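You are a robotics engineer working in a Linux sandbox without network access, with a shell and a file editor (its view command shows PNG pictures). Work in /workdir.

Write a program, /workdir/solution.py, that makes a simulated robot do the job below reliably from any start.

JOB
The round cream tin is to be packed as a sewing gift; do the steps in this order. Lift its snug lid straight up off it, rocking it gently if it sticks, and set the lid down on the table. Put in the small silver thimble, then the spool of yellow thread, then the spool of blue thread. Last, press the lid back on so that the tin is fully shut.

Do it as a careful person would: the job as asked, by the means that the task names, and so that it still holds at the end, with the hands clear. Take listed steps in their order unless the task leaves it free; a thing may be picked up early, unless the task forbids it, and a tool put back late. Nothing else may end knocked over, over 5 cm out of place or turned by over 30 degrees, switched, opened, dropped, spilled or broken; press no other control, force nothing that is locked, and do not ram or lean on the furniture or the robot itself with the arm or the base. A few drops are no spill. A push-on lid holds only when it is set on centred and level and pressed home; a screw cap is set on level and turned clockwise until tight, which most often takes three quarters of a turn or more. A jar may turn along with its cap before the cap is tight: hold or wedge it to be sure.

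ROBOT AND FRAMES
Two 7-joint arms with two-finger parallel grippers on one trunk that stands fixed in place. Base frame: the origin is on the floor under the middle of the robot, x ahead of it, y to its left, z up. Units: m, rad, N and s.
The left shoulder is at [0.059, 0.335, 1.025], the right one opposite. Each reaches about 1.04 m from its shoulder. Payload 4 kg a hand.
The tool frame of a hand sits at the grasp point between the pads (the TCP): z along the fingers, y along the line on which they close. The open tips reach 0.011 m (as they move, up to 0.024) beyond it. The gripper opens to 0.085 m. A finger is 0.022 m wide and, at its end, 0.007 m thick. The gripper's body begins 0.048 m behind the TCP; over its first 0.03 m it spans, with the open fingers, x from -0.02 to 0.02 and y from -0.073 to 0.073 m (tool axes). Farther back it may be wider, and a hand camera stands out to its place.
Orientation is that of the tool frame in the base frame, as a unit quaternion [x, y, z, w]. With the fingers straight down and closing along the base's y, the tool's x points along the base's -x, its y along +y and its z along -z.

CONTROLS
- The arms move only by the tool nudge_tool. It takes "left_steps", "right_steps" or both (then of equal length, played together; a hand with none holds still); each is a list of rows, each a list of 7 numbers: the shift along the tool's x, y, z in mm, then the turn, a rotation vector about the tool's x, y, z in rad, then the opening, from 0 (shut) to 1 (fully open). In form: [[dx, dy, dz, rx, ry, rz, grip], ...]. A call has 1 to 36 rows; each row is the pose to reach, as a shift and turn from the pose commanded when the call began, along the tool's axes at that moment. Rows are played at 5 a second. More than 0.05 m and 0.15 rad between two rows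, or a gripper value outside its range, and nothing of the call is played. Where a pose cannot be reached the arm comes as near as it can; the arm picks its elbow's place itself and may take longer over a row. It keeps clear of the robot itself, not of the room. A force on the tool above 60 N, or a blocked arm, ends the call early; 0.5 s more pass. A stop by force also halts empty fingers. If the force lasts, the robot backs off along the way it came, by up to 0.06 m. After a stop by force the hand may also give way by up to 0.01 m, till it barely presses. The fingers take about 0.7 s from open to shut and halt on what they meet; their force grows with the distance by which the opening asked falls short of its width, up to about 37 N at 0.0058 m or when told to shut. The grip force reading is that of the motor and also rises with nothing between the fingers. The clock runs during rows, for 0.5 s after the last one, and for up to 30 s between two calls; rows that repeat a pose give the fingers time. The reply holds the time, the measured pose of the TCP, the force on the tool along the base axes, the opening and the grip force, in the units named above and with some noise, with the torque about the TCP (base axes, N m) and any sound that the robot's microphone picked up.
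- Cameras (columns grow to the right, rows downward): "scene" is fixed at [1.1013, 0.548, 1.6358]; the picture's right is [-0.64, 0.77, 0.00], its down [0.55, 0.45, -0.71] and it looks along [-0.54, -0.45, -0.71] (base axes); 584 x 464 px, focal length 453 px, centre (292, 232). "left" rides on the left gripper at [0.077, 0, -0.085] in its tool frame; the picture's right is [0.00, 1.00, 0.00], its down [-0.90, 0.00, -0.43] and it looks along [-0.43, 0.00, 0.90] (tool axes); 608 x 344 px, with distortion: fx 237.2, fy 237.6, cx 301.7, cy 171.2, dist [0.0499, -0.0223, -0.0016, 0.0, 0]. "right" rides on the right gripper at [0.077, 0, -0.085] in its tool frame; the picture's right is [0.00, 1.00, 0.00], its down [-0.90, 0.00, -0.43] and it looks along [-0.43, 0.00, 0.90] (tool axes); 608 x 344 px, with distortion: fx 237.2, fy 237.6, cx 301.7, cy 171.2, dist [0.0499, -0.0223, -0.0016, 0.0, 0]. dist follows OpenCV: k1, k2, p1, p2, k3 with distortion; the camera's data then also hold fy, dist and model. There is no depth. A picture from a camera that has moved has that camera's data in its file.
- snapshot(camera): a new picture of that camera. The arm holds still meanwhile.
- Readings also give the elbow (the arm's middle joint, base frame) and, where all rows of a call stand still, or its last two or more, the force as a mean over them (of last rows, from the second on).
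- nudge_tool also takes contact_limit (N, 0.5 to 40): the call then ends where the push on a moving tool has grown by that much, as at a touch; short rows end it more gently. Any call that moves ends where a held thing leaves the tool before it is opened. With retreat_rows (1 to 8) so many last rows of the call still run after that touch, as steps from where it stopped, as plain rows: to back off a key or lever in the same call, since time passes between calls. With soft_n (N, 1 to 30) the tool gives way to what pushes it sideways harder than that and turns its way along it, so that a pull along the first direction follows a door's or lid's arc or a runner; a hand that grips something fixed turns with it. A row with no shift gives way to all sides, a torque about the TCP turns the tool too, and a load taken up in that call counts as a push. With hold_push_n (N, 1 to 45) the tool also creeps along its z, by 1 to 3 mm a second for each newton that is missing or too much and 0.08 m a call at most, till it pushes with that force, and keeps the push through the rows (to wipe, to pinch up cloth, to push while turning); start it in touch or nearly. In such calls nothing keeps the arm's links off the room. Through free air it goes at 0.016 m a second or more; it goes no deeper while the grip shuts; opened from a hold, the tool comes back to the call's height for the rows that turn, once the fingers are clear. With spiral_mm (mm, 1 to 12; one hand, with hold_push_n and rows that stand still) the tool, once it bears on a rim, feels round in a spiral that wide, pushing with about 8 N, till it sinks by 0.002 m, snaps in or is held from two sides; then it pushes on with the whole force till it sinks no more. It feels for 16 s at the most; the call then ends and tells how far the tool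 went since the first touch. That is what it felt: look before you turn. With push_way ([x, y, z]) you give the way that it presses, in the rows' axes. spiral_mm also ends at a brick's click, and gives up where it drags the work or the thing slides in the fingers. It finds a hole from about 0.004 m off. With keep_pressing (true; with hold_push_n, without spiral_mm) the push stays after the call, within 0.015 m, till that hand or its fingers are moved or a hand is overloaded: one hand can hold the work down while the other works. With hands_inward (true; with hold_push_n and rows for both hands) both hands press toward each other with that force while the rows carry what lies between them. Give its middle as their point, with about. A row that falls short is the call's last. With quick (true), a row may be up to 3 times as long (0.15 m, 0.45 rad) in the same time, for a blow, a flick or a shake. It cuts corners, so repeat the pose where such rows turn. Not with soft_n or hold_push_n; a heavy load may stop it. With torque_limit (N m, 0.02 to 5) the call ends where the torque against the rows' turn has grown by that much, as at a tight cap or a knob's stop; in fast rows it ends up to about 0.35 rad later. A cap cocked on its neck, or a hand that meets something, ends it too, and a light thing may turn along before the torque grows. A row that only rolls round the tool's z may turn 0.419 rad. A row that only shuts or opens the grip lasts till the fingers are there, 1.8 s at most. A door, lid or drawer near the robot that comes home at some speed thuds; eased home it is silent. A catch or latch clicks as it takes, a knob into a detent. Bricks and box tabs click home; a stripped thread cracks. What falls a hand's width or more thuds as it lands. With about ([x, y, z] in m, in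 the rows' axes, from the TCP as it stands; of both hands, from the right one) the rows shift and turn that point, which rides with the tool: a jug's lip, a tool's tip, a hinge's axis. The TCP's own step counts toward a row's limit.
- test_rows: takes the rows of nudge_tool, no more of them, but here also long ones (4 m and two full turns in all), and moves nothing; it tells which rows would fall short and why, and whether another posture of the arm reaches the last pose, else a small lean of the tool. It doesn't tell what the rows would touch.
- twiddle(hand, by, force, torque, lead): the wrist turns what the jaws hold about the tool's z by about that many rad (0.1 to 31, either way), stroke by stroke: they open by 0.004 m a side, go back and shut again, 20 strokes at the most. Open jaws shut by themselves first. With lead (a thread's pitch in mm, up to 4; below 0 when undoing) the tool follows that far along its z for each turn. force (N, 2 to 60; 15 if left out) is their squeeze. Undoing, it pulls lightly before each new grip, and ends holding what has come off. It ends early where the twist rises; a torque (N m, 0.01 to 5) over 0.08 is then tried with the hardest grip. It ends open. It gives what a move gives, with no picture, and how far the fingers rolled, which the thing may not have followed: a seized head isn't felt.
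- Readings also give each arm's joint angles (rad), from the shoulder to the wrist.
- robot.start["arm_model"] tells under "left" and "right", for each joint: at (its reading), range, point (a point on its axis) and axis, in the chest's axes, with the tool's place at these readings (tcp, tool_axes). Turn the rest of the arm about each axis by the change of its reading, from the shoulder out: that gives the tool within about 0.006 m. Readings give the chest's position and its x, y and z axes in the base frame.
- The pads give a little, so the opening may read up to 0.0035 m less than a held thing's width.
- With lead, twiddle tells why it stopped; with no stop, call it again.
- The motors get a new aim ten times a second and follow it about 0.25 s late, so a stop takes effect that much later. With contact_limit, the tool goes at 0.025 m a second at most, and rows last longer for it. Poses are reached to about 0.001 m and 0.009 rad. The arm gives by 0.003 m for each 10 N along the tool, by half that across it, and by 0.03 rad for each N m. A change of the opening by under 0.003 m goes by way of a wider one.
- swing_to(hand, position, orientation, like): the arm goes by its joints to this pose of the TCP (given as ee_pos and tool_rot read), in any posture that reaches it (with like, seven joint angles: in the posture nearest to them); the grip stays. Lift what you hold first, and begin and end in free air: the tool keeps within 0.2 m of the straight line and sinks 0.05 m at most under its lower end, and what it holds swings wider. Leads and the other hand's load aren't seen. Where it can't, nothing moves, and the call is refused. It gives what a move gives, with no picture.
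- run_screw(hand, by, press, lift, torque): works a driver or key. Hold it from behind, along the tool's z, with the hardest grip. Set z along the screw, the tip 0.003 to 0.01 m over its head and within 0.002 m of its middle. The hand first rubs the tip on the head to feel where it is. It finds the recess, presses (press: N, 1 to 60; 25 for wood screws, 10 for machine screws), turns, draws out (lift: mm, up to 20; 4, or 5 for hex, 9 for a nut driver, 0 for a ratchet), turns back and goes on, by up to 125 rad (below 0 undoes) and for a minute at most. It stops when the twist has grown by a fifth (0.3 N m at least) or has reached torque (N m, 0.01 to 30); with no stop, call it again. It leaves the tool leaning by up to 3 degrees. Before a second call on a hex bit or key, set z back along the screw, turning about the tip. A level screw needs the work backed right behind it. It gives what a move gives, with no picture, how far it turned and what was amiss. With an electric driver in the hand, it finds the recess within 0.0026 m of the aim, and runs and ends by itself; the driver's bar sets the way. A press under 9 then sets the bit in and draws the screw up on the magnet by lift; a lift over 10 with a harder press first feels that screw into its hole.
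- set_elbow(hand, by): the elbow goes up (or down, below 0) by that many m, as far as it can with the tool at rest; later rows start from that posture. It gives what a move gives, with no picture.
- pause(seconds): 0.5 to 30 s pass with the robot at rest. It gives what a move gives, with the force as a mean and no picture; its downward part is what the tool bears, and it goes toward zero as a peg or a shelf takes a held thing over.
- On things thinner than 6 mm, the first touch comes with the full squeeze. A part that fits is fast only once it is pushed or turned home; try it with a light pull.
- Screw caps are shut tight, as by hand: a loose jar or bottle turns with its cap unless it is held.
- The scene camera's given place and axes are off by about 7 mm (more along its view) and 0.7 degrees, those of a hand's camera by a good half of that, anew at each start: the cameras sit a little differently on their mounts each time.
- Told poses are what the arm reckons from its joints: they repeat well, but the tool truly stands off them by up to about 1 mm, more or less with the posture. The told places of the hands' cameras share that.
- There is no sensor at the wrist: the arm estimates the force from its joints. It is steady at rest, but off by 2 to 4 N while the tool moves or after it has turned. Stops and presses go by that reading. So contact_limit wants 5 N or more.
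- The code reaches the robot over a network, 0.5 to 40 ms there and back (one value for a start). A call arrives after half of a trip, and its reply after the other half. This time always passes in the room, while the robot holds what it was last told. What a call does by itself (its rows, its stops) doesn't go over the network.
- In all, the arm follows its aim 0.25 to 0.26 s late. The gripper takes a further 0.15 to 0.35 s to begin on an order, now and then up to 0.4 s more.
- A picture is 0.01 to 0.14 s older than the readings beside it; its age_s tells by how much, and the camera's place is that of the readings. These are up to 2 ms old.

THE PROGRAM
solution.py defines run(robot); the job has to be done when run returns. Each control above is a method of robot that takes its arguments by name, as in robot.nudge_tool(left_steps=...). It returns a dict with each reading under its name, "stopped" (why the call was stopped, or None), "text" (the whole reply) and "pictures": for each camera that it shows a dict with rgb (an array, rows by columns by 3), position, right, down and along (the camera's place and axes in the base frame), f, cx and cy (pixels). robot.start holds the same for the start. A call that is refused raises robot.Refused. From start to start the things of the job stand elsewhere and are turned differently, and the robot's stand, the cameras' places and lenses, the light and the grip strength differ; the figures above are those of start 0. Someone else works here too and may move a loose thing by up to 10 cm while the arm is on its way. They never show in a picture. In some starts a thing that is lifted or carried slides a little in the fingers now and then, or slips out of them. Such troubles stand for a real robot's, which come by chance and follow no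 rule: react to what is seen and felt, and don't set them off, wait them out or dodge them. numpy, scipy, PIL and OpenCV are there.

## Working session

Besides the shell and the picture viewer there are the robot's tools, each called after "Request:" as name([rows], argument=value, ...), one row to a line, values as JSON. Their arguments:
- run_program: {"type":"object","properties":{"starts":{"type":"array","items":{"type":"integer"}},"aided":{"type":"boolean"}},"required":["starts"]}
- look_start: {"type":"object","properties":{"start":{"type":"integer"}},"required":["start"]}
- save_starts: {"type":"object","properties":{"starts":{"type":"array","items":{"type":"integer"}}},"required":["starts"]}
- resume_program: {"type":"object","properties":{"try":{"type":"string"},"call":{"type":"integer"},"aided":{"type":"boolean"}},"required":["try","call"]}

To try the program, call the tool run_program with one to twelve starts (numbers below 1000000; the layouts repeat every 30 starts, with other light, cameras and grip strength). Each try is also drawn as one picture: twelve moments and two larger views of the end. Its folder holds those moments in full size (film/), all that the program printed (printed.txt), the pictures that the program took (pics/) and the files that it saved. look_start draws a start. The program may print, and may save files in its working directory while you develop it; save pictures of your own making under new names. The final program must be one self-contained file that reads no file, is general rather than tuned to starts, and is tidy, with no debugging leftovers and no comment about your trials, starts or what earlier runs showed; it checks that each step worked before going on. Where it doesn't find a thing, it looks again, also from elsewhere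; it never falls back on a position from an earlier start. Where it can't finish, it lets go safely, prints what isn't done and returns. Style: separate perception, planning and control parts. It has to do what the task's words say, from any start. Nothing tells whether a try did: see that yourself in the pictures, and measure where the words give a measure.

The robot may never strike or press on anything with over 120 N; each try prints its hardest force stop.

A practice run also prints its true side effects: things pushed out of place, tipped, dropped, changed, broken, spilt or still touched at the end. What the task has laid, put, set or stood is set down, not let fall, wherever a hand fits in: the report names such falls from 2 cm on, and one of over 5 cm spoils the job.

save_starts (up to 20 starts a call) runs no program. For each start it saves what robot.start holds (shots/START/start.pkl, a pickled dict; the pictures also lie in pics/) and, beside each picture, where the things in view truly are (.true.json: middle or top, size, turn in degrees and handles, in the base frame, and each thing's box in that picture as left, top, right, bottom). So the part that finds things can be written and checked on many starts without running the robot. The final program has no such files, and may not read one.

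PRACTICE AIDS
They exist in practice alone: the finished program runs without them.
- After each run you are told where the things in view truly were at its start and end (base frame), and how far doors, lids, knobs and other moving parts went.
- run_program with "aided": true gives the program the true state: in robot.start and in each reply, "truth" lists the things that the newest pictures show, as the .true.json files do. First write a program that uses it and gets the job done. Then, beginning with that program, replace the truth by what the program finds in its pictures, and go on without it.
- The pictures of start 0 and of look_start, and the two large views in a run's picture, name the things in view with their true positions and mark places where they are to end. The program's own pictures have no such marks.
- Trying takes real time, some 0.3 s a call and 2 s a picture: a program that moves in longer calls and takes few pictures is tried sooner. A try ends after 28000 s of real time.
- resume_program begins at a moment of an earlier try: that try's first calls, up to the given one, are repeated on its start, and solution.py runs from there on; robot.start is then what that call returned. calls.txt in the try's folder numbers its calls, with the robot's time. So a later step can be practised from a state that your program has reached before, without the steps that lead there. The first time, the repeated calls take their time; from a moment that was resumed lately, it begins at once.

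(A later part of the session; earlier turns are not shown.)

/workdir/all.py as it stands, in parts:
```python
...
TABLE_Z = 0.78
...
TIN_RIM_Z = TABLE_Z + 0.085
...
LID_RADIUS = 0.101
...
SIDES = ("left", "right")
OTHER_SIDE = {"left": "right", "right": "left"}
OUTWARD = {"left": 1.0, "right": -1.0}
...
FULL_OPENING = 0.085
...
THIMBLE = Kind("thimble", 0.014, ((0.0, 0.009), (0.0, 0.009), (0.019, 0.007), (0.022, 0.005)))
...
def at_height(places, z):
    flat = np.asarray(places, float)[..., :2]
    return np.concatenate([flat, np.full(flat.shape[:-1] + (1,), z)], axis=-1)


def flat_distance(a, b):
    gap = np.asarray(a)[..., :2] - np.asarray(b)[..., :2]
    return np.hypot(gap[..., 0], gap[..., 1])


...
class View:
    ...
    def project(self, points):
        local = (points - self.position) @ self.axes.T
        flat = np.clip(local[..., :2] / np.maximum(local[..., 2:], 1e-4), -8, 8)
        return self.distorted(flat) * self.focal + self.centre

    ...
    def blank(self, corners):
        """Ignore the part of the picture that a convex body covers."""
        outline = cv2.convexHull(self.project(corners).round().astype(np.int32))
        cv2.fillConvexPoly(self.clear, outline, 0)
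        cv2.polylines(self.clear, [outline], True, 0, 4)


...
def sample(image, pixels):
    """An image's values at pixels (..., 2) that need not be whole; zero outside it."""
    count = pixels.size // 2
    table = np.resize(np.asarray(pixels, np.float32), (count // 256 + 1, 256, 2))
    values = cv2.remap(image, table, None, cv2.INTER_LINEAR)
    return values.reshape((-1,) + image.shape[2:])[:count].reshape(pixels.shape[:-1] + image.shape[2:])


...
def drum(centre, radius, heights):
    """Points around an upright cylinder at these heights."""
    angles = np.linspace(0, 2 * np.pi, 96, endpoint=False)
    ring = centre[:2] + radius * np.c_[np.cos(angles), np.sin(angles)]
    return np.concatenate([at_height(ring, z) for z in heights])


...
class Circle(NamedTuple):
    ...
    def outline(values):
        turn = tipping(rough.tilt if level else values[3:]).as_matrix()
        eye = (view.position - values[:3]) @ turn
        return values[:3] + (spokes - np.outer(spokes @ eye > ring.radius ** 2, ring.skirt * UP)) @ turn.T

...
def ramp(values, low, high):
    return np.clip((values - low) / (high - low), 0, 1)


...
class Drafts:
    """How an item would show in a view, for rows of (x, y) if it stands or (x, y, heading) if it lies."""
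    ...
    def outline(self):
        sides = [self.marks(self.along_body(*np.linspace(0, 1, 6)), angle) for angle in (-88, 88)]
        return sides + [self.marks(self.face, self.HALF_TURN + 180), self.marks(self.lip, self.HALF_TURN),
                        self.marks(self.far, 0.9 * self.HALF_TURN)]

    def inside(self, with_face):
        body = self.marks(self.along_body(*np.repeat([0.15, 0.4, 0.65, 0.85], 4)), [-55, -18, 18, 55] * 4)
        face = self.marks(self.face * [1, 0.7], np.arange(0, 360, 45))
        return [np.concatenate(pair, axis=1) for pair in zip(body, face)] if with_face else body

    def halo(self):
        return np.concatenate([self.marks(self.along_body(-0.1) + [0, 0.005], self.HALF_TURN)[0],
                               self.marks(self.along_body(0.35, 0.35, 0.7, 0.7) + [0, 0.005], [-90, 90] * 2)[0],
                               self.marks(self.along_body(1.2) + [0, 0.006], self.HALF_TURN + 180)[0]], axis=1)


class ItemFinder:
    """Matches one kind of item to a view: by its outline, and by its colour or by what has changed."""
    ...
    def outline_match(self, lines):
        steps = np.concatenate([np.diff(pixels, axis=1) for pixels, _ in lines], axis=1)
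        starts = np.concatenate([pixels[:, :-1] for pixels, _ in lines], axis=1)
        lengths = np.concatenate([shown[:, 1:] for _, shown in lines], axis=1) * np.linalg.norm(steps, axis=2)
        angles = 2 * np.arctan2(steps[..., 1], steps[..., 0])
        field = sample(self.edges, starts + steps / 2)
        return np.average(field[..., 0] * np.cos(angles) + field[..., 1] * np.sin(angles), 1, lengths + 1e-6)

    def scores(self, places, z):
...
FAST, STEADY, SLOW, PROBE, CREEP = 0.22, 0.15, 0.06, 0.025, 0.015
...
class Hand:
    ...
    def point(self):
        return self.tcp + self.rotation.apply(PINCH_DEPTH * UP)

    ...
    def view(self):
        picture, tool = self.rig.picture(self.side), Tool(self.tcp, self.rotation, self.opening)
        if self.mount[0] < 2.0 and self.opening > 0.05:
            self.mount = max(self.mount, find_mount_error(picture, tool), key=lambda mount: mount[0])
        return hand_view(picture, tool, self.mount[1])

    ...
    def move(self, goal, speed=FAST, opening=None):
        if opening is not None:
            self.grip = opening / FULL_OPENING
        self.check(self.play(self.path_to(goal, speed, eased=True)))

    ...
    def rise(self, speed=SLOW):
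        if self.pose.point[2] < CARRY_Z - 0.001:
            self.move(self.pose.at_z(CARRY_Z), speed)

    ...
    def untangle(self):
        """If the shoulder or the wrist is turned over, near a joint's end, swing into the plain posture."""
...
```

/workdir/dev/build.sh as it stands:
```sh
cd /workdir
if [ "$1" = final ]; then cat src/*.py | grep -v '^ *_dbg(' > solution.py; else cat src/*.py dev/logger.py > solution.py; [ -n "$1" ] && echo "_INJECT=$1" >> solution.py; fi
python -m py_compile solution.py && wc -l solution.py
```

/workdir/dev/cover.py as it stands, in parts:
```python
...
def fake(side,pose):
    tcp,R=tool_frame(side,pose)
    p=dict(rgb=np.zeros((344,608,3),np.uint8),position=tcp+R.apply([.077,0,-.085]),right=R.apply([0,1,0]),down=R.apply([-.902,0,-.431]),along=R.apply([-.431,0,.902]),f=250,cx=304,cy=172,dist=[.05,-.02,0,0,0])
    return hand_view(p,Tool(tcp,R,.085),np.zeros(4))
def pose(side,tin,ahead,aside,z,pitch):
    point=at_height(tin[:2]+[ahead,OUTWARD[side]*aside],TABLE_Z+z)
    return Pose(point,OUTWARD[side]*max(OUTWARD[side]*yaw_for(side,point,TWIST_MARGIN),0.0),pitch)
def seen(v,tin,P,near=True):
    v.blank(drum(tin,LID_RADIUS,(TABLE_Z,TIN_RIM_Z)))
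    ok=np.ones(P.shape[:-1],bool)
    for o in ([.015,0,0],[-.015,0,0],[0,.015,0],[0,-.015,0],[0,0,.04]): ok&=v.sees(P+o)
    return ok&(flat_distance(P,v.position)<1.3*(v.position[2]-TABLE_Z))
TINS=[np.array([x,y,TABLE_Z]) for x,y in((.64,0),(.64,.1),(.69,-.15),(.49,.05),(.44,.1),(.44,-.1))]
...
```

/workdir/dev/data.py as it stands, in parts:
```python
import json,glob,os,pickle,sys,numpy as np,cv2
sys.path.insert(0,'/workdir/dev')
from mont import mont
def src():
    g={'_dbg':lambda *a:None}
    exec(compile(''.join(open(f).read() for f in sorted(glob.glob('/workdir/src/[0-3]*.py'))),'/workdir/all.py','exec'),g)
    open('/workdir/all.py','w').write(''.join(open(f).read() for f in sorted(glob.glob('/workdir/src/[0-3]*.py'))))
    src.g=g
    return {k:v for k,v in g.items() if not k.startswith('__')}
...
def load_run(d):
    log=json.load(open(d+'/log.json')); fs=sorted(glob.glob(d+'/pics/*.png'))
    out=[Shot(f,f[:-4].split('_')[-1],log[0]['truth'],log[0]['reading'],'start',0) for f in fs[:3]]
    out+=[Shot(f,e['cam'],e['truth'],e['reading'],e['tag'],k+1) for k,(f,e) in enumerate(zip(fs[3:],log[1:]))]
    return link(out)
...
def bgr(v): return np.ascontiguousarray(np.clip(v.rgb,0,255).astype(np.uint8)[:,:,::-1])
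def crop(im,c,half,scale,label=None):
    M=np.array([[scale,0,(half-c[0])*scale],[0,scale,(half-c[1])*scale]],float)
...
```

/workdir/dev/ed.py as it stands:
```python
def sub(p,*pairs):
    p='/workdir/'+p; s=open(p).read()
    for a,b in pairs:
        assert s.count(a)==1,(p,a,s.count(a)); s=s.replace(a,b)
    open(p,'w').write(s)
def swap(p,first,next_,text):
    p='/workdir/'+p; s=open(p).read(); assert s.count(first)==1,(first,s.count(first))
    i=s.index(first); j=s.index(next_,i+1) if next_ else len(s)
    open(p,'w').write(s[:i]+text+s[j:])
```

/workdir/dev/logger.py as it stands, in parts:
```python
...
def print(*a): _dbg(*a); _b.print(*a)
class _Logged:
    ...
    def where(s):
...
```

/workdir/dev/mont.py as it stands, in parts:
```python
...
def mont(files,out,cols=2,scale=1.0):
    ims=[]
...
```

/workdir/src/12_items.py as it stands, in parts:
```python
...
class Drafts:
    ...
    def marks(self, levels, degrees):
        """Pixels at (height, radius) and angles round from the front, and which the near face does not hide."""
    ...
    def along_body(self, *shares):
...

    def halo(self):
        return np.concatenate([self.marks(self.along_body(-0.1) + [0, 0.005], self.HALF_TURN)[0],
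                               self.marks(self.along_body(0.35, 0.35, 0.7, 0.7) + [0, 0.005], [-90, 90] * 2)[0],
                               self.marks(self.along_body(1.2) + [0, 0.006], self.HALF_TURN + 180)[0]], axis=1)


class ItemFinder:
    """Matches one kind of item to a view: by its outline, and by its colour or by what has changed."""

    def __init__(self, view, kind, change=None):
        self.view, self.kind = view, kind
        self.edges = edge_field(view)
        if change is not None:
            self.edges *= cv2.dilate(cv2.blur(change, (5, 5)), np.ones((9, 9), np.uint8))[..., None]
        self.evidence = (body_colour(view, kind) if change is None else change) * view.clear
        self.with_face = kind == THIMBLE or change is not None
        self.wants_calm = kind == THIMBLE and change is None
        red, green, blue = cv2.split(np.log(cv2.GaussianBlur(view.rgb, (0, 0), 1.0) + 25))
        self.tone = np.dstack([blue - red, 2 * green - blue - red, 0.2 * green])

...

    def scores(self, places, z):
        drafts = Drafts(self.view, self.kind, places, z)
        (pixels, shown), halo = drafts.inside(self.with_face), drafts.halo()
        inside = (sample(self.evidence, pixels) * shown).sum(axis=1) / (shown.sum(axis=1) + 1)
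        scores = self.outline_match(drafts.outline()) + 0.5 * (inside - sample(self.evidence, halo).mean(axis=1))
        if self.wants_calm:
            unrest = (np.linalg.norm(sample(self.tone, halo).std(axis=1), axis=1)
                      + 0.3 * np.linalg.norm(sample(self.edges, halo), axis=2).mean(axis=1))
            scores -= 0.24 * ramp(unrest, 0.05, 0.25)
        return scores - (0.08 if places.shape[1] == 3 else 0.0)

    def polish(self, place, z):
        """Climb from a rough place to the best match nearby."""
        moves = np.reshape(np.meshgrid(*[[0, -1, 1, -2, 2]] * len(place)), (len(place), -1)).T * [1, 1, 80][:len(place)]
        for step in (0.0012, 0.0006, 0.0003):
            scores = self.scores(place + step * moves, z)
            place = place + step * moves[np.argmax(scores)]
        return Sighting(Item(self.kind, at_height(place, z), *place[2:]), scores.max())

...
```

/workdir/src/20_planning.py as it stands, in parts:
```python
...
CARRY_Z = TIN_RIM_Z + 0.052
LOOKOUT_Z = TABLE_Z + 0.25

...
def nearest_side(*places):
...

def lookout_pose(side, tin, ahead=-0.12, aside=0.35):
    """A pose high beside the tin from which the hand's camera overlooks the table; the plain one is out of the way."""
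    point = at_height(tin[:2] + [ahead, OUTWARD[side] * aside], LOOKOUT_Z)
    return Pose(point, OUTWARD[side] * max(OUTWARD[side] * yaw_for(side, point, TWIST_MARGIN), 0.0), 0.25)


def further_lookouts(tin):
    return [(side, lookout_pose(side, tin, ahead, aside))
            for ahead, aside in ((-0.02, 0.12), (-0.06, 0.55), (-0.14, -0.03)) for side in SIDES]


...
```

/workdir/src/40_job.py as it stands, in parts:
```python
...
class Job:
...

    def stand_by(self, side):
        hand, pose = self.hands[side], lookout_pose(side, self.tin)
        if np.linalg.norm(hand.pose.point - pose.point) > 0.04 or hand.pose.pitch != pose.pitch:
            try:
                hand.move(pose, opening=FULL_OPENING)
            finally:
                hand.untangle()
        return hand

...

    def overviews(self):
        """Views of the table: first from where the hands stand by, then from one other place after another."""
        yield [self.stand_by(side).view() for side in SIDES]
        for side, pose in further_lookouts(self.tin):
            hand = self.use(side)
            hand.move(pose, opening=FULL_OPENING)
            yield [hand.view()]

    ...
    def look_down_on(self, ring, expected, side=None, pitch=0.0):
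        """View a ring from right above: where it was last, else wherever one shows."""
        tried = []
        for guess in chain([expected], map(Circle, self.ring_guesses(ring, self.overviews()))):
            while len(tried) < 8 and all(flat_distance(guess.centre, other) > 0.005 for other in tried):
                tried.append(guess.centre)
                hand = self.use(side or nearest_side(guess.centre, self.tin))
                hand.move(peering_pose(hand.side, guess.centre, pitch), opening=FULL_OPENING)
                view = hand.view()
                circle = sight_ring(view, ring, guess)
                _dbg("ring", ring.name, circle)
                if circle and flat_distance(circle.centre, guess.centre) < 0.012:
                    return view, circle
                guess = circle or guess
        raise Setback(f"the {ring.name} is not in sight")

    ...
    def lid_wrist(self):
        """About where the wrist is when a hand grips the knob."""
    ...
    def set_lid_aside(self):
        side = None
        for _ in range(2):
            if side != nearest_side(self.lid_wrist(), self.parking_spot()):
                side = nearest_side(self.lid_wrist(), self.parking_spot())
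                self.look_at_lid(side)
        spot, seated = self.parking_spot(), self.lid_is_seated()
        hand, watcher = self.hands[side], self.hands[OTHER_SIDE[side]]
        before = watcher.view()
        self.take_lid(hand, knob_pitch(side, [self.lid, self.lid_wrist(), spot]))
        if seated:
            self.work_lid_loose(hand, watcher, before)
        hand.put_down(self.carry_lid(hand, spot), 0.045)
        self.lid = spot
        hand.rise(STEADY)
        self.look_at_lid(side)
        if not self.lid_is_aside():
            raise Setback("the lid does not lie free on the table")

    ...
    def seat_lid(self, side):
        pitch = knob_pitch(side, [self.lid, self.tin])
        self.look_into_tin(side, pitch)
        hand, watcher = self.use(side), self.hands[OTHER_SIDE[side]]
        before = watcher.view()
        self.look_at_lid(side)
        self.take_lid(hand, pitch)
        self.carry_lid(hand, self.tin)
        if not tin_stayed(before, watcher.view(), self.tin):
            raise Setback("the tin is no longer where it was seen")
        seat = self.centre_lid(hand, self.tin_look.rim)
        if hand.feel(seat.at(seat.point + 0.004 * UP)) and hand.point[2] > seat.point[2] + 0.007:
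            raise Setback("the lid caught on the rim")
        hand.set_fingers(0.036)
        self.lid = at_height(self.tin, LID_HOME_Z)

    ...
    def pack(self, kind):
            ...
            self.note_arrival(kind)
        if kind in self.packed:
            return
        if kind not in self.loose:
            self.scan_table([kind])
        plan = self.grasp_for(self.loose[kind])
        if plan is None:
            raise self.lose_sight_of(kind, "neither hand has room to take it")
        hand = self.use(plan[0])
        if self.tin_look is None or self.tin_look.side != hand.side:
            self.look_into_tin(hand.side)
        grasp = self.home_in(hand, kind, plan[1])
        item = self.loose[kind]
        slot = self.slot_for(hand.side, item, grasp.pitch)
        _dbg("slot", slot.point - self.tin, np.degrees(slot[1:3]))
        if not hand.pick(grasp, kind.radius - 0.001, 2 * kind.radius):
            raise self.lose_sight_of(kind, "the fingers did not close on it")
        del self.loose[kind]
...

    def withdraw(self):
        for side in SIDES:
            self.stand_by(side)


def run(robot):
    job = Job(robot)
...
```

```bash
cd /workdir; cat > /tmp/a.py <<'E'
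import sys; sys.path.insert(0,'dev')
from cover import *
G=np.mgrid[-.15:.22:.02,0:.62:.02].reshape(2,-1).T; G=G[np.hypot(*G.T)>.125]
W=np.tile(np.where((G[:,0]<.13)&(G[:,1]<.52),1,.15),len(TINS)*2); core=W==1
f=lambda a:np.concatenate([seen(fake(s,pose(s,t,*a)),t,t+at_height(G*[1,OUTWARD[s]],0)) for t in TINS for s in SIDES])
C={a:f(a+(.27,.2)) for a in itertools.product((-.18,-.14,-.1,-.05,0,.04),(-.03,.04,.1,.16,.22,.31,.4,.5))}
got=f((-.12,.31,.27,.2)); print((got*W).sum()/W.sum(),got[core].mean())
for _ in range(4):
    a=max(C,key=lambda a:((got|C[a])*W).sum()); got|=C[a]; print(a,(got*W).sum()/W.sum(),got[core].mean())
E
python /tmp/a.py
cat > dev/feat2.py <<'E'
import sys,pickle; sys.path.insert(0,'dev')
from data import *
globals().update(src())
R=pickle.load(open('/tmp/cands.pkl','rb')); runs={}; rows=[]
for d,k,tin,lid,th,cs in R:
    if not cs: continue
    if d not in runs: runs[d]=load_run(d)
    s=[s for s in runs[d] if s.k==k][0]; v=s.view
    v.blank(drum(tin, LID_RADIUS, (TABLE_Z, TIN_RIM_Z + 0.002))); F=ItemFinder(v,THIMBLE)
    for foot,h,sc in cs:
        pl=np.array([foot[:2] if h is None else np.r_[foot[:2],h]]); D=Drafts(v,THIMBLE,pl,foot[2]); L=D.outline()
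        (px,sh),halo=D.inside(True),D.halo(); tone=sample(F.tone,halo)[0]
        dist=min([flat_distance(foot,t['centre']) for t in th],default=1)
        rows.append(dict(name=s.name,tag=s.tag,d=d,k=k,foot=foot,h=h,score=sc,dist=dist,tin=tin,tl=th[0]['tilt'] if th else None,cam=v.position[2],
          parts=np.array([F.outline_match([l])[0] for l in L]),out=F.outline_match(L)[0],ins=(sample(F.evidence,px)*sh).sum()/(sh.sum()+1),halo=sample(F.evidence,halo)[0],
          tone=tone,hedge=np.linalg.norm(sample(F.edges,halo)[0],axis=1),itone=sample(F.tone,px)[0],new=F.scores(pl,foot[2])[0]))
pickle.dump(rows,open('/tmp/rows.pkl','wb'))
E
python dev/feat2.py; cat > /tmp/b.py <<'E'
import pickle,numpy as np
np.set_printoptions(precision=2,suppress=True,linewidth=200)
R=pickle.load(open('/tmp/rows.pkl','rb'))
best={}
for r in R:
    if r['dist']<.006 and (r['h'] is None)==(r['tl']<20) and r['score']>best.get(r['name'],{'score':0})['score']: best[r['name']]=r
T=list(best.values()); Fs=[r for r in R if r['dist']>.035 and r['score']>.3]
fe=dict(score=lambda r:r['score'],out=lambda r:r['out'],minpart=lambda r:r['parts'].min(),ends=lambda r:min(r['parts'][2],r['parts'][4]),ins=lambda r:r['ins'],halo=lambda r:r['halo'].mean(),halomax=lambda r:np.sort(r['halo'])[-4:].mean(),tstd=lambda r:np.linalg.norm(r['tone'].std(0)),hedge=lambda r:r['hedge'].mean(),wood=lambda r:-r['tone'][:,0].mean(),woodmin=lambda r:np.percentile(-r['tone'][:,0],20))
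print(len(T),len(Fs))
for k,f in fe.items(): print(k.ljust(8),'T',np.percentile([f(r) for r in T],[0,3,10,50,90,97,100]),'F',np.percentile([f(r) for r in Fs],[0,3,10,50,90,97,100]))
E
python /tmp/b.py
```

```text
0.9236163760424564 0.9451013513513513
(-0.1, 0.16) 0.9777356583270156 0.995213963963964
(0.04, 0.31) 0.9974475612838009 0.9985923423423423
(-0.18, -0.03) 0.9987111448066718 1.0
(-0.05, 0.4) 0.9995451099317665 1.0
95 1007
score    T [0.32 0.49 0.52 0.63 0.74 0.82 0.85] F [0.3  0.3  0.31 0.37 0.5  0.58 0.71]
out      T [0.27 0.35 0.41 0.5  0.61 0.64 0.68] F [0.14 0.3  0.36 0.45 0.59 0.66 0.78]
minpart  T [-0.39 -0.17 -0.04  0.24  0.45  0.47  0.5 ] F [-0.44 -0.25 -0.17  0.03  0.32  0.46  0.69]
ends     T [0.1  0.27 0.36 0.52 0.64 0.67 0.72] F [-0.44 -0.24 -0.16  0.07  0.66  0.8   0.85]
ins      T [0.4  0.54 0.55 0.63 0.7  0.73 0.78] F [0.02 0.14 0.28 0.82 0.98 1.02 1.06]
halo     T [0.01 0.03 0.04 0.08 0.12 0.15 0.16] F [0.   0.03 0.08 0.26 0.41 0.44 0.52]
halomax  T [0.05 0.09 0.2  0.34 0.4  0.4  0.6 ] F [0.   0.16 0.31 0.87 1.09 1.1  1.1 ]
tstd     T [0.02 0.02 0.03 0.05 0.07 0.1  0.48] F [0.01 0.03 0.08 0.27 0.31 0.41 0.54]
hedge    T [0.18 0.2  0.26 0.36 0.45 0.46 0.49] F [0.07 0.19 0.25 0.38 0.49 0.64 0.78]
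wood     T [0.25 0.27 0.36 0.44 0.55 0.63 0.65] F [-0.2  -0.09 -0.03  0.16  0.26  0.35  0.61]
woodmin  T [0.   0.23 0.34 0.41 0.53 0.6  0.62] F [-0.32 -0.19 -0.15 -0.03  0.05  0.28  0.56]
```

```bash
cd /workdir; cat >> /tmp/b.py <<'E'
import sys; sys.path.insert(0,'dev')
from data import *
globals().update(src())
def sc(r,a,b,c): return r['score']-a*ramp(fe['halomax'](r),.4,1)-b*(1-ramp(fe['ends'](r),-.1,.3))-c*(1-ramp(fe['woodmin'](r),0.05,.22))
for w in((0,0,0),(.2,0,0),(0,.2,0),(0,0,.2),(.2,.2,0),(.2,.2,.1),(.15,0,.15),(.15,.15,.15)):
    print(w,np.sort([sc(r,*w) for r in T])[:5],np.sort([sc(r,*w) for r in Fs])[::-1][[0,1,2,4,8,16,32]])
w=(.2,.2,.1); tiles=[]
for r in sorted(Fs,key=lambda r:-sc(r,*w))[:14]+sorted(T,key=lambda r:sc(r,*w))[:7]:
    s=[s for s in load_run(r['d']) if s.k==r['k']][0]; v=s.view
    tiles.append(crop(bgr(v),v.project(r['foot']+[0,0,.01]),36,2.5,'%s %.2f %s'%(r['name'][1:11],sc(r,*w),'S' if r['h'] is None else 'L'))[0])
cv2.imwrite('v/a.png',np.vstack([np.hstack(tiles[i:i+7]) for i in(0,7,14)]))
E
python /tmp/b.py | tail -8
```

```text
(0, 0, 0) [0.32 0.41 0.45 0.49 0.5 ] [0.71 0.7  0.7  0.68 0.66 0.61 0.57]
(0.2, 0, 0) [0.32 0.34 0.45 0.49 0.5 ] [0.65 0.63 0.61 0.59 0.58 0.56 0.51]
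(0, 0.2, 0) [0.32 0.41 0.45 0.45 0.49] [0.71 0.7  0.7  0.68 0.66 0.61 0.57]
(0, 0, 0.2) [0.2  0.41 0.45 0.49 0.49] [0.51 0.5  0.5  0.48 0.46 0.41 0.38]
(0.2, 0.2, 0) [0.32 0.34 0.45 0.45 0.49] [0.65 0.63 0.61 0.59 0.58 0.56 0.51]
(0.2, 0.2, 0.1) [0.26 0.34 0.45 0.45 0.49] [0.55 0.53 0.51 0.49 0.48 0.46 0.41]
(0.15, 0, 0.15) [0.23 0.36 0.45 0.49 0.5 ] [0.5  0.48 0.48 0.46 0.44 0.43 0.37]
(0.15, 0.15, 0.15) [0.23 0.36 0.45 0.47 0.49] [0.5  0.48 0.48 0.46 0.44 0.43 0.37]
```

View /workdir/v/a.png

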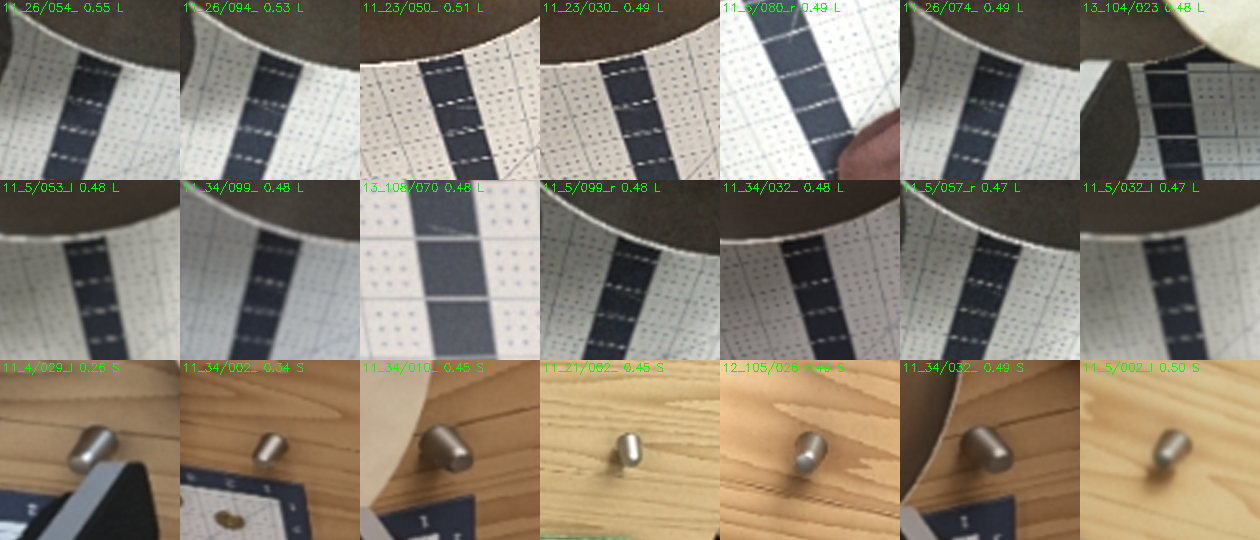

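```bash
cd /workdir; head -8 /tmp/b.py > /tmp/c.py; cat >> /tmp/c.py <<'E'
ramp=lambda v,a,b:np.clip((v-a)/(b-a),0,1)
fe['shade']=lambda r:np.subtract(*np.percentile(r['itone'][:,2],[70,15]))/.2
fe['both']=lambda r:min(r['halo'][3:6].mean(),r['halo'][16:19].mean())
fe['tip']=lambda r:(r['halo'][3:6].mean()+r['halo'][16:19].mean())/2
fe['iblue']=lambda r:np.median(r['itone'][:,0])
for k in('shade','both','tip','iblue'): f=fe[k]; print(k.ljust(8),'T',np.percentile([f(r) for r in T],[0,3,10,50,90,97,100]),'F',np.percentile([f(r) for r in Fs if r['score']>.42],[0,3,10,50,90,97,100]))
def sc(r,a,b,c): return r['score']-a*ramp(fe['halo'](r),.15,.35)-b*(1-ramp(fe['shade'](r),.08,.2))-c*(1-ramp(fe['woodmin'](r),0.05,.22))
for w in((0,0,0),(.2,0,0),(0,.2,0),(.2,.2,0),(.2,0,.2),(.2,.2,.15),(.15,.15,.15)):
    print(w,np.sort([sc(r,*w) for r in T])[:5],np.sort([sc(r,*w) for r in Fs])[::-1][[0,1,2,4,8,16,32]])
for r in sorted(Fs,key=lambda r:-sc(r,.2,0,.2))[:8]: print(r['name'],r['foot']-r['tin'],r['h'],round(r['score'],2),round(fe['halo'](r),2),round(fe['woodmin'](r),2))
E
python /tmp/c.py
```

```text
shade    T [0.09 0.11 0.15 0.26 0.36 0.42 0.48] F [0.03 0.05 0.09 0.24 0.38 0.45 0.66]
both     T [0.   0.   0.   0.   0.02 0.03 0.11] F [0.   0.   0.   0.29 0.96 1.05 1.1 ]
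tip      T [0.   0.   0.   0.03 0.12 0.2  0.24] F [0.   0.01 0.05 0.51 1.01 1.07 1.1 ]
iblue    T [-0.56 -0.52 -0.44 -0.31 -0.19 -0.16 -0.13] F [-0.2  -0.01  0.04  0.07  0.12  0.15  0.17]
(0, 0, 0) [0.32 0.41 0.45 0.49 0.5 ] [0.71 0.7  0.7  0.68 0.66 0.61 0.57]
(0.2, 0, 0) [0.32 0.41 0.45 0.49 0.5 ] [0.7  0.69 0.67 0.67 0.65 0.6  0.52]
(0, 0.2, 0) [0.32 0.41 0.45 0.45 0.49] [0.71 0.7  0.7  0.68 0.65 0.61 0.57]
(0.2, 0.2, 0) [0.32 0.41 0.45 0.45 0.49] [0.7  0.69 0.67 0.67 0.65 0.59 0.52]
(0.2, 0, 0.2) [0.2  0.41 0.45 0.49 0.49] [0.5  0.49 0.47 0.47 0.45 0.4  0.34]
(0.2, 0.2, 0.15) [0.23 0.41 0.45 0.45 0.46] [0.55 0.54 0.52 0.52 0.5  0.44 0.38]
(0.15, 0.15, 0.15) [0.23 0.41 0.45 0.48 0.48] [0.55 0.54 0.53 0.52 0.5  0.44 0.39]
011_23/050_left [ 0.2  -0.01  0.  ] 1.6907963267948967 0.71 0.15 0.01
011_23/030_left [ 0.2  -0.01  0.  ] 1.7147963267948965 0.7 0.16 0.01
011_34/032_left [ 0.2  -0.01  0.  ] 1.7234954084936207 0.68 0.15 0.02
011_23/110_left [ 0.2  -0.01  0.  ] 1.7147963267948965 0.68 0.16 0.0
013_104/023_left [ 0.18 -0.01  0.  ] 1.6907963267948967 0.7 0.18 -0.01
013_108/070_right [ 0.2  -0.24  0.  ] 0.0 0.67 0.16 -0.03
011_34/103_left [ 0.2  -0.01  0.  ] 1.7387963267948965 0.66 0.16 0.01
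011_34/052_left [ 0.2  -0.01  0.  ] 1.7147963267948967 0.65 0.15 0.01
```

```bash
cd /workdir; cat > /tmp/e.py <<'E'
import sys; sys.path.insert(0,'/workdir/dev')
from ed import *
swap('src/12_items.py','    def halo(self)','class ItemFinder','''    def halo(self):
        """Pixels all around the item; the first six lie just beyond its two ends."""
        before, beyond = self.along_body(-0.1) + [0, 0.005], self.along_body(1.2) + [0, 0.006]
        ends, corners = np.array([-22, 0, 22]), np.array([-90, -68, -45, 45, 68, 90])
        parts = [(before, ends), (beyond, ends + 180), (before, corners), (beyond, corners + 180),
                 (self.along_body(0.35, 0.35, 0.7, 0.7) + [0, 0.005], [-90, 90] * 2)]
        return np.concatenate([self.marks(*part)[0] for part in parts], axis=1)


''')
sub('src/12_items.py',('''        self.with_face = kind == THIMBLE or change is not None
        self.wants_calm = kind == THIMBLE and change is None
''','''        self.by_colour = change is None
'''))
swap('src/12_items.py','    def scores(self','    def polish','''    def doubt(self, halo):
        """What speaks for a mere pattern: the colour runs on past the ends, or grey lies on anything but calm wood."""
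        doubt = 0.25 * ramp(sample(self.evidence, halo[:, :6]).mean(axis=1), 0.2, 0.6)
        if self.kind == THIMBLE:
            tones, edges = sample(self.tone, halo), sample(self.edges, halo)
            unrest = np.linalg.norm(tones.std(axis=1), axis=1) + 0.3 * np.linalg.norm(edges, axis=2).mean(axis=1)
            foreign = ramp(tones[..., 0], -0.25, -0.1).mean(axis=1)
            doubt += 0.22 * ramp(unrest, 0.05, 0.25) + 0.18 * ramp(foreign, 0.15, 0.5)
        return doubt

    def scores(self, places, z):
        drafts = Drafts(self.view, self.kind, places, z)
        (pixels, shown), halo = drafts.inside(with_face=self.kind == THIMBLE or not self.by_colour), drafts.halo()
        inside = (sample(self.evidence, pixels) * shown).sum(axis=1) / (shown.sum(axis=1) + 1)
        scores = self.outline_match(drafts.outline()) + 0.5 * (inside - sample(self.evidence, halo).mean(axis=1))
        return scores - (self.doubt(halo) if self.by_colour else 0.0) - (0.08 if places.shape[1] == 3 else 0.0)

''')
sub('src/20_planning.py',('LOOKOUT_Z = TABLE_Z + 0.25','LOOKOUT_Z = TABLE_Z + 0.27\nHAND_GAP = 0.31'),('aside=0.35','aside=HAND_GAP'),('0.0), 0.25)','0.0), 0.2)'),
('((-0.02, 0.12), (-0.06, 0.55), (-0.14, -0.03))','((-0.1, 0.16), (0.02, 0.36), (-0.18, -0.03), (-0.1, 0.56))'))
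swap('src/40_job.py','    def stand_by','    def overviews','''    def stand_by(self, side, aside=HAND_GAP):
        hand, pose = self.hands[side], lookout_pose(side, self.tin, aside=aside)
        if np.linalg.norm(hand.pose.point - pose.point) > 0.03 or hand.pose.pitch != pose.pitch:
            try:
                hand.move(pose, opening=FULL_OPENING)
            finally:
                hand.untangle()
        return hand

    def use(self, side, *places):
        """One hand, after the other has made way for it at the tin and at these places."""
        other = OTHER_SIDE[side]
        self.stand_by(other, HAND_GAP + max(OUTWARD[other] * (place[1] - self.tin[1]) for place in (self.tin, *places)))
        return self.hands[side]

''')
sub('src/40_job.py',('''            hand = self.use(side)
            hand.move(pose, opening''','''            hand = self.use(side, pose.point)
            hand.move(pose, opening'''),
('self.use(side or nearest_side(guess.centre, self.tin))','self.use(side or nearest_side(guess.centre, self.tin), guess.centre)'),
('hand, watcher = self.hands[side], self.hands[OTHER_SIDE[side]]','hand, watcher = self.use(side, self.lid_wrist(), spot), self.hands[OTHER_SIDE[side]]'),
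('hand, watcher = self.use(side), self.hands','hand, watcher = self.use(side, self.lid), self.hands'),
('''            hand.rise(STEADY)
            hand.move(grasp._replace''','''            self.use(hand.side, expected.foot).rise(STEADY)
            hand.move(grasp._replace'''),
('''        hand = self.use(plan[0])
''','''        hand = self.hands[plan[0]]
'''),
('''        yield [self.stand_by(side).view() for side in SIDES]
''','''        self.withdraw()
        yield [hand.view() for hand in self.hands.values()]
'''),
('''
    def withdraw(self):
        for side in SIDES:
            self.stand_by(side)
''',''),
('''    def overviews(self):''','''    def withdraw(self):
        """Both hands stand by, the one nearer to the tin first."""
        for side in sorted(SIDES, key=lambda side: OUTWARD[side] * (self.hands[side].point[1] - self.tin[1])):
            self.stand_by(side)

    def overviews(self):'''))
E
python /tmp/e.py; python dev/feat2.py; head -8 /tmp/b.py > /tmp/c.py; cat >> /tmp/c.py <<'E'
print(np.sort([r['new'] for r in T])[:8],np.sort([r['new'] for r in Fs])[::-1][[0,1,2,4,8,16,32]])
for r in sorted(Fs,key=lambda r:-r['new'])[:6]: print(r['name'],r['foot']-r['tin'],r['h'],round(r['new'],2))
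E
python /tmp/c.py;  sh dev/build.sh "{'move<carry_lid<set_lid_aside':[1],'move<carry_lid<seat_lid':[1],'move<pack':[1,3,5],'item':(20,260),'lid':(0,260)}"
```

```text
[0.3  0.41 0.47 0.5  0.51 0.51 0.52 0.52] [0.54 0.54 0.53 0.51 0.49 0.44 0.4 ]
011_23/050_left [ 0.2  -0.01  0.  ] 1.6907963267948967 0.54
011_23/030_left [ 0.2  -0.01  0.  ] 1.7147963267948965 0.54
013_104/023_left [ 0.18 -0.01  0.  ] 1.6907963267948967 0.53
011_23/110_left [ 0.2  -0.01  0.  ] 1.7147963267948965 0.52
011_34/032_left [ 0.2  -0.01  0.  ] 1.7234954084936207 0.51
011_34/103_left [ 0.2  -0.01  0.  ] 1.7387963267948965 0.5
1589 solution.py
```

Request:
run_program(starts=[108], aided=true)

```text
start 108: the program ran to its end; ended at 373 s after 202 calls; force stops 0; side effects: thimble was dropped, not set down; thimble was let fall 13 cm into its place; picture: runs/014_start108/film.png
truly, at the start (base frame, m): button tin middle [0.64, 0.05, 0.822], turned -90.0 degrees; thimble middle [0.526, 0.183, 0.791], turned 29.0 degrees; thread spool middle [0.598, -0.089, 0.801], turned 121.0 degrees; thread spool middle [0.718, -0.257, 0.801], turned -107.0 degrees; lid middle [0.64, 0.05, 0.868], turned -90.0 degrees
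truly, at the end (base frame, m): button tin middle [0.64, 0.05, 0.822], turned -90.0 degrees; thimble middle [0.55, 0.151, 0.788], turned 36.0 degrees; thread spool middle [0.598, -0.089, 0.801], turned 121.0 degrees; thread spool middle [0.718, -0.257, 0.801], turned -107.0 degrees; lid middle [0.668, 0.292, 0.797], turned -67.0 degrees; button middle [0.605, 0.09, 0.786], turned 42.0 degrees; button middle [0.65, 0.1, 0.786], turned -90.0 degrees; button middle [0.67, 0.0, 0.786], turned 9.0 degrees; white dish middle [0.84, 0.31, 0.79], turned -90.0 degrees; button middle [0.685, 0.08, 0.786], turned -57.0 degrees; button middle [0.695, 0.04, 0.786], turned -24.0 degrees
truly, parts that move: top sewing chest drawer slides from 0 (shut) to 343 (open) mm: 0 at the start, 0 to 0 on the way, 0 at the end
Setback in 'set the lid aside': it slipped from the fingers.
Setback in 'put in the thimble': it slipped from the fingers.
Setback in 'put in the thimble': it is not where it was seen.
Setback in 'put in the thimble': it is not where it was seen.
Setback in 'put in the thimble': neither hand has room to take it.
Setback in 'put in the thimble': neither hand has room to take it.
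Setback in 'put in the thimble': it is not where it was seen.
Setback in 'put in the thimble': not in sight: thimble.
Not done: put in the thimble, put in the yellow spool, put in the blue spool, press the lid on.
```

```bash
cd /workdir; grep -E "^(sight thimble|Setback|INJ|newc|close)|thimble\[" runs/014_start108/trace.txt | sed 's/ F .* o / o /' | cut -c1-150 | head -32; head -8 /tmp/b.py > /tmp/c.py; cat >> /tmp/c.py <<'E'
for r in sorted(Fs,key=lambda r:-r['new'])[:30:5]: print(r['name'],round(r['new'],2),round(r['out'],2),round(r['ins'],2),r['halo'][:6],fe['tstd'](r),r['tone'][:,0].min())
E
python /tmp/c.py; python - <<'E'
import sys; sys.path.insert(0,'dev')
from data import *
globals().update(src())
a=[s for s in load_run('runs/014_start108') if s.cam=='left' and s.T('thimble') and s.T('thimble')[0]['tilt']>40]
import subprocess; subprocess.run(['python','dev/mont.py','v/a.png','2','1']+[s.f for s in a[:4]])
E
```

```text
  #1 2.8 cpu0.5 move<stand_by<withdraw L [0.5145, 0.3597, 1.0638] o 0.0852 q7 2.773    tin[0.64, 0.05, 0.822]/0 thimble[0.526, 0.183, 0.791]/0 spool[0
sight thimble [0.526, 0.183]=0.63 [0.426, 0.7]L0.0=0.35
sight thimble [0.831, -0.187]L1.5=0.18 [0.482, -0.403]L1.5=0.15
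INJECT drop at 248
Setback in 'set the lid aside': it slipped from the fingers.
sight thimble [0.526, 0.183]=0.70 [0.484, 0.259]L0.0=0.29
close thimble [0.526, 0.183]=0.84 [-2.8507  0.    ]
  #41 58.3  set_fingers<pick<pack L [0.527, 0.1824, 0.8077] o 0.0173 q7 2.515    thimble[0.526, 0.182, 0.791]/1
  #42 60.4  move<rise<pack L [0.5273, 0.1827, 0.9311] o 0.0173 q7 2.599    thimble[0.526, 0.183, 0.915]/1
INJECT drop at 243
  #44 64.0  move<pack L [0.5289, 0.1804, 0.9311] o 0.0 q7 2.567 the held thing left the tool   thimble[0.55, 0.151, 0.788]/96
Setback in 'put in the thimble': it slipped from the fingers.
newcomer thimble [0.579, 0.03]=0.04
sight thimble [0.552, 0.148]=0.51 [0.423, 0.702]=0.29
sight thimble [0.55, 0.144]L3.1=0.49 [0.856, -0.187]L1.6=0.19
sight thimble [0.55, 0.153]L2.3=0.38 [0.385, 0.312]L3.1=0.24
close thimble [0.552, 0.153]L2.2=-0.05 [130.8747   0.    ]
sight thimble [0.55, 0.153]L2.3=0.43 [0.387, 0.316]L-0.0=0.25
close thimble [0.549, 0.15]L2.3=-0.06 [130.8747   0.    ]
sight thimble [0.55, 0.153]L2.3=0.43 [0.387, 0.318]L0.1=0.27
close thimble [0.548, 0.151]L2.2=-0.06 [130.8747   0.    ]
sight thimble [0.55, 0.154]=0.42 [0.384, 0.317]L3.0=0.28
close thimble [0.551, 0.153]=0.07 [144.9342   0.    ]
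Setback in 'put in the thimble': it is not where it was seen.
sight thimble [0.552, 0.148]=0.48 [0.511, 0.582]L0.1=0.28
sight thimble [0.55, 0.144]L3.1=0.48 [0.484, -0.018]=0.23
sight thimble [0.548, 0.15]L2.0=0.40 [0.826, 0.153]L1.6=0.32
sight thimble [0.55, 0.151]L2.3=0.43 [0.839, 0.037]L4.5=0.31
sight thimble [0.522, 0.737]L0.2=0.30 [0.787, 0.124]L1.6=0.21
sight thimble [0.893, -0.413]L1.6=0.24 [0.839, -0.412]L1.7=0.24
sight thimble [0.549, 0.152]L2.4=0.46 [0.468, -0.353]L0.2=0.34
sight thimble [0.549, 0.151]L2.4=0.42 [0.464, -0.314]L0.1=0.26
011_23/050_left 0.54 0.67 0.83 [0.   0.   0.   0.01 0.01 0.04] 0.08872487 -0.06734819
011_34/103_left 0.5 0.6 0.83 [0.   0.   0.01 0.03 0.07 0.17] 0.08384908 -0.07175356
011_5/099_right 0.48 0.66 0.7 [0.01 0.   0.   0.26 0.15 0.1 ] 0.06359859 -0.02913906
011_5/103_left 0.45 0.56 0.82 [0.   0.   0.03 0.14 0.2  0.22] 0.075860575 -0.060738042
011_5/057_right 0.44 0.61 0.75 [0.01 0.   0.   0.25 0.13 0.13] 0.08756914 -0.03146831
011_23/133_left 0.41 0.66 0.84 [0.   0.   0.01 0.03 0.03 0.09] 0.09273349 -0.0643878
```

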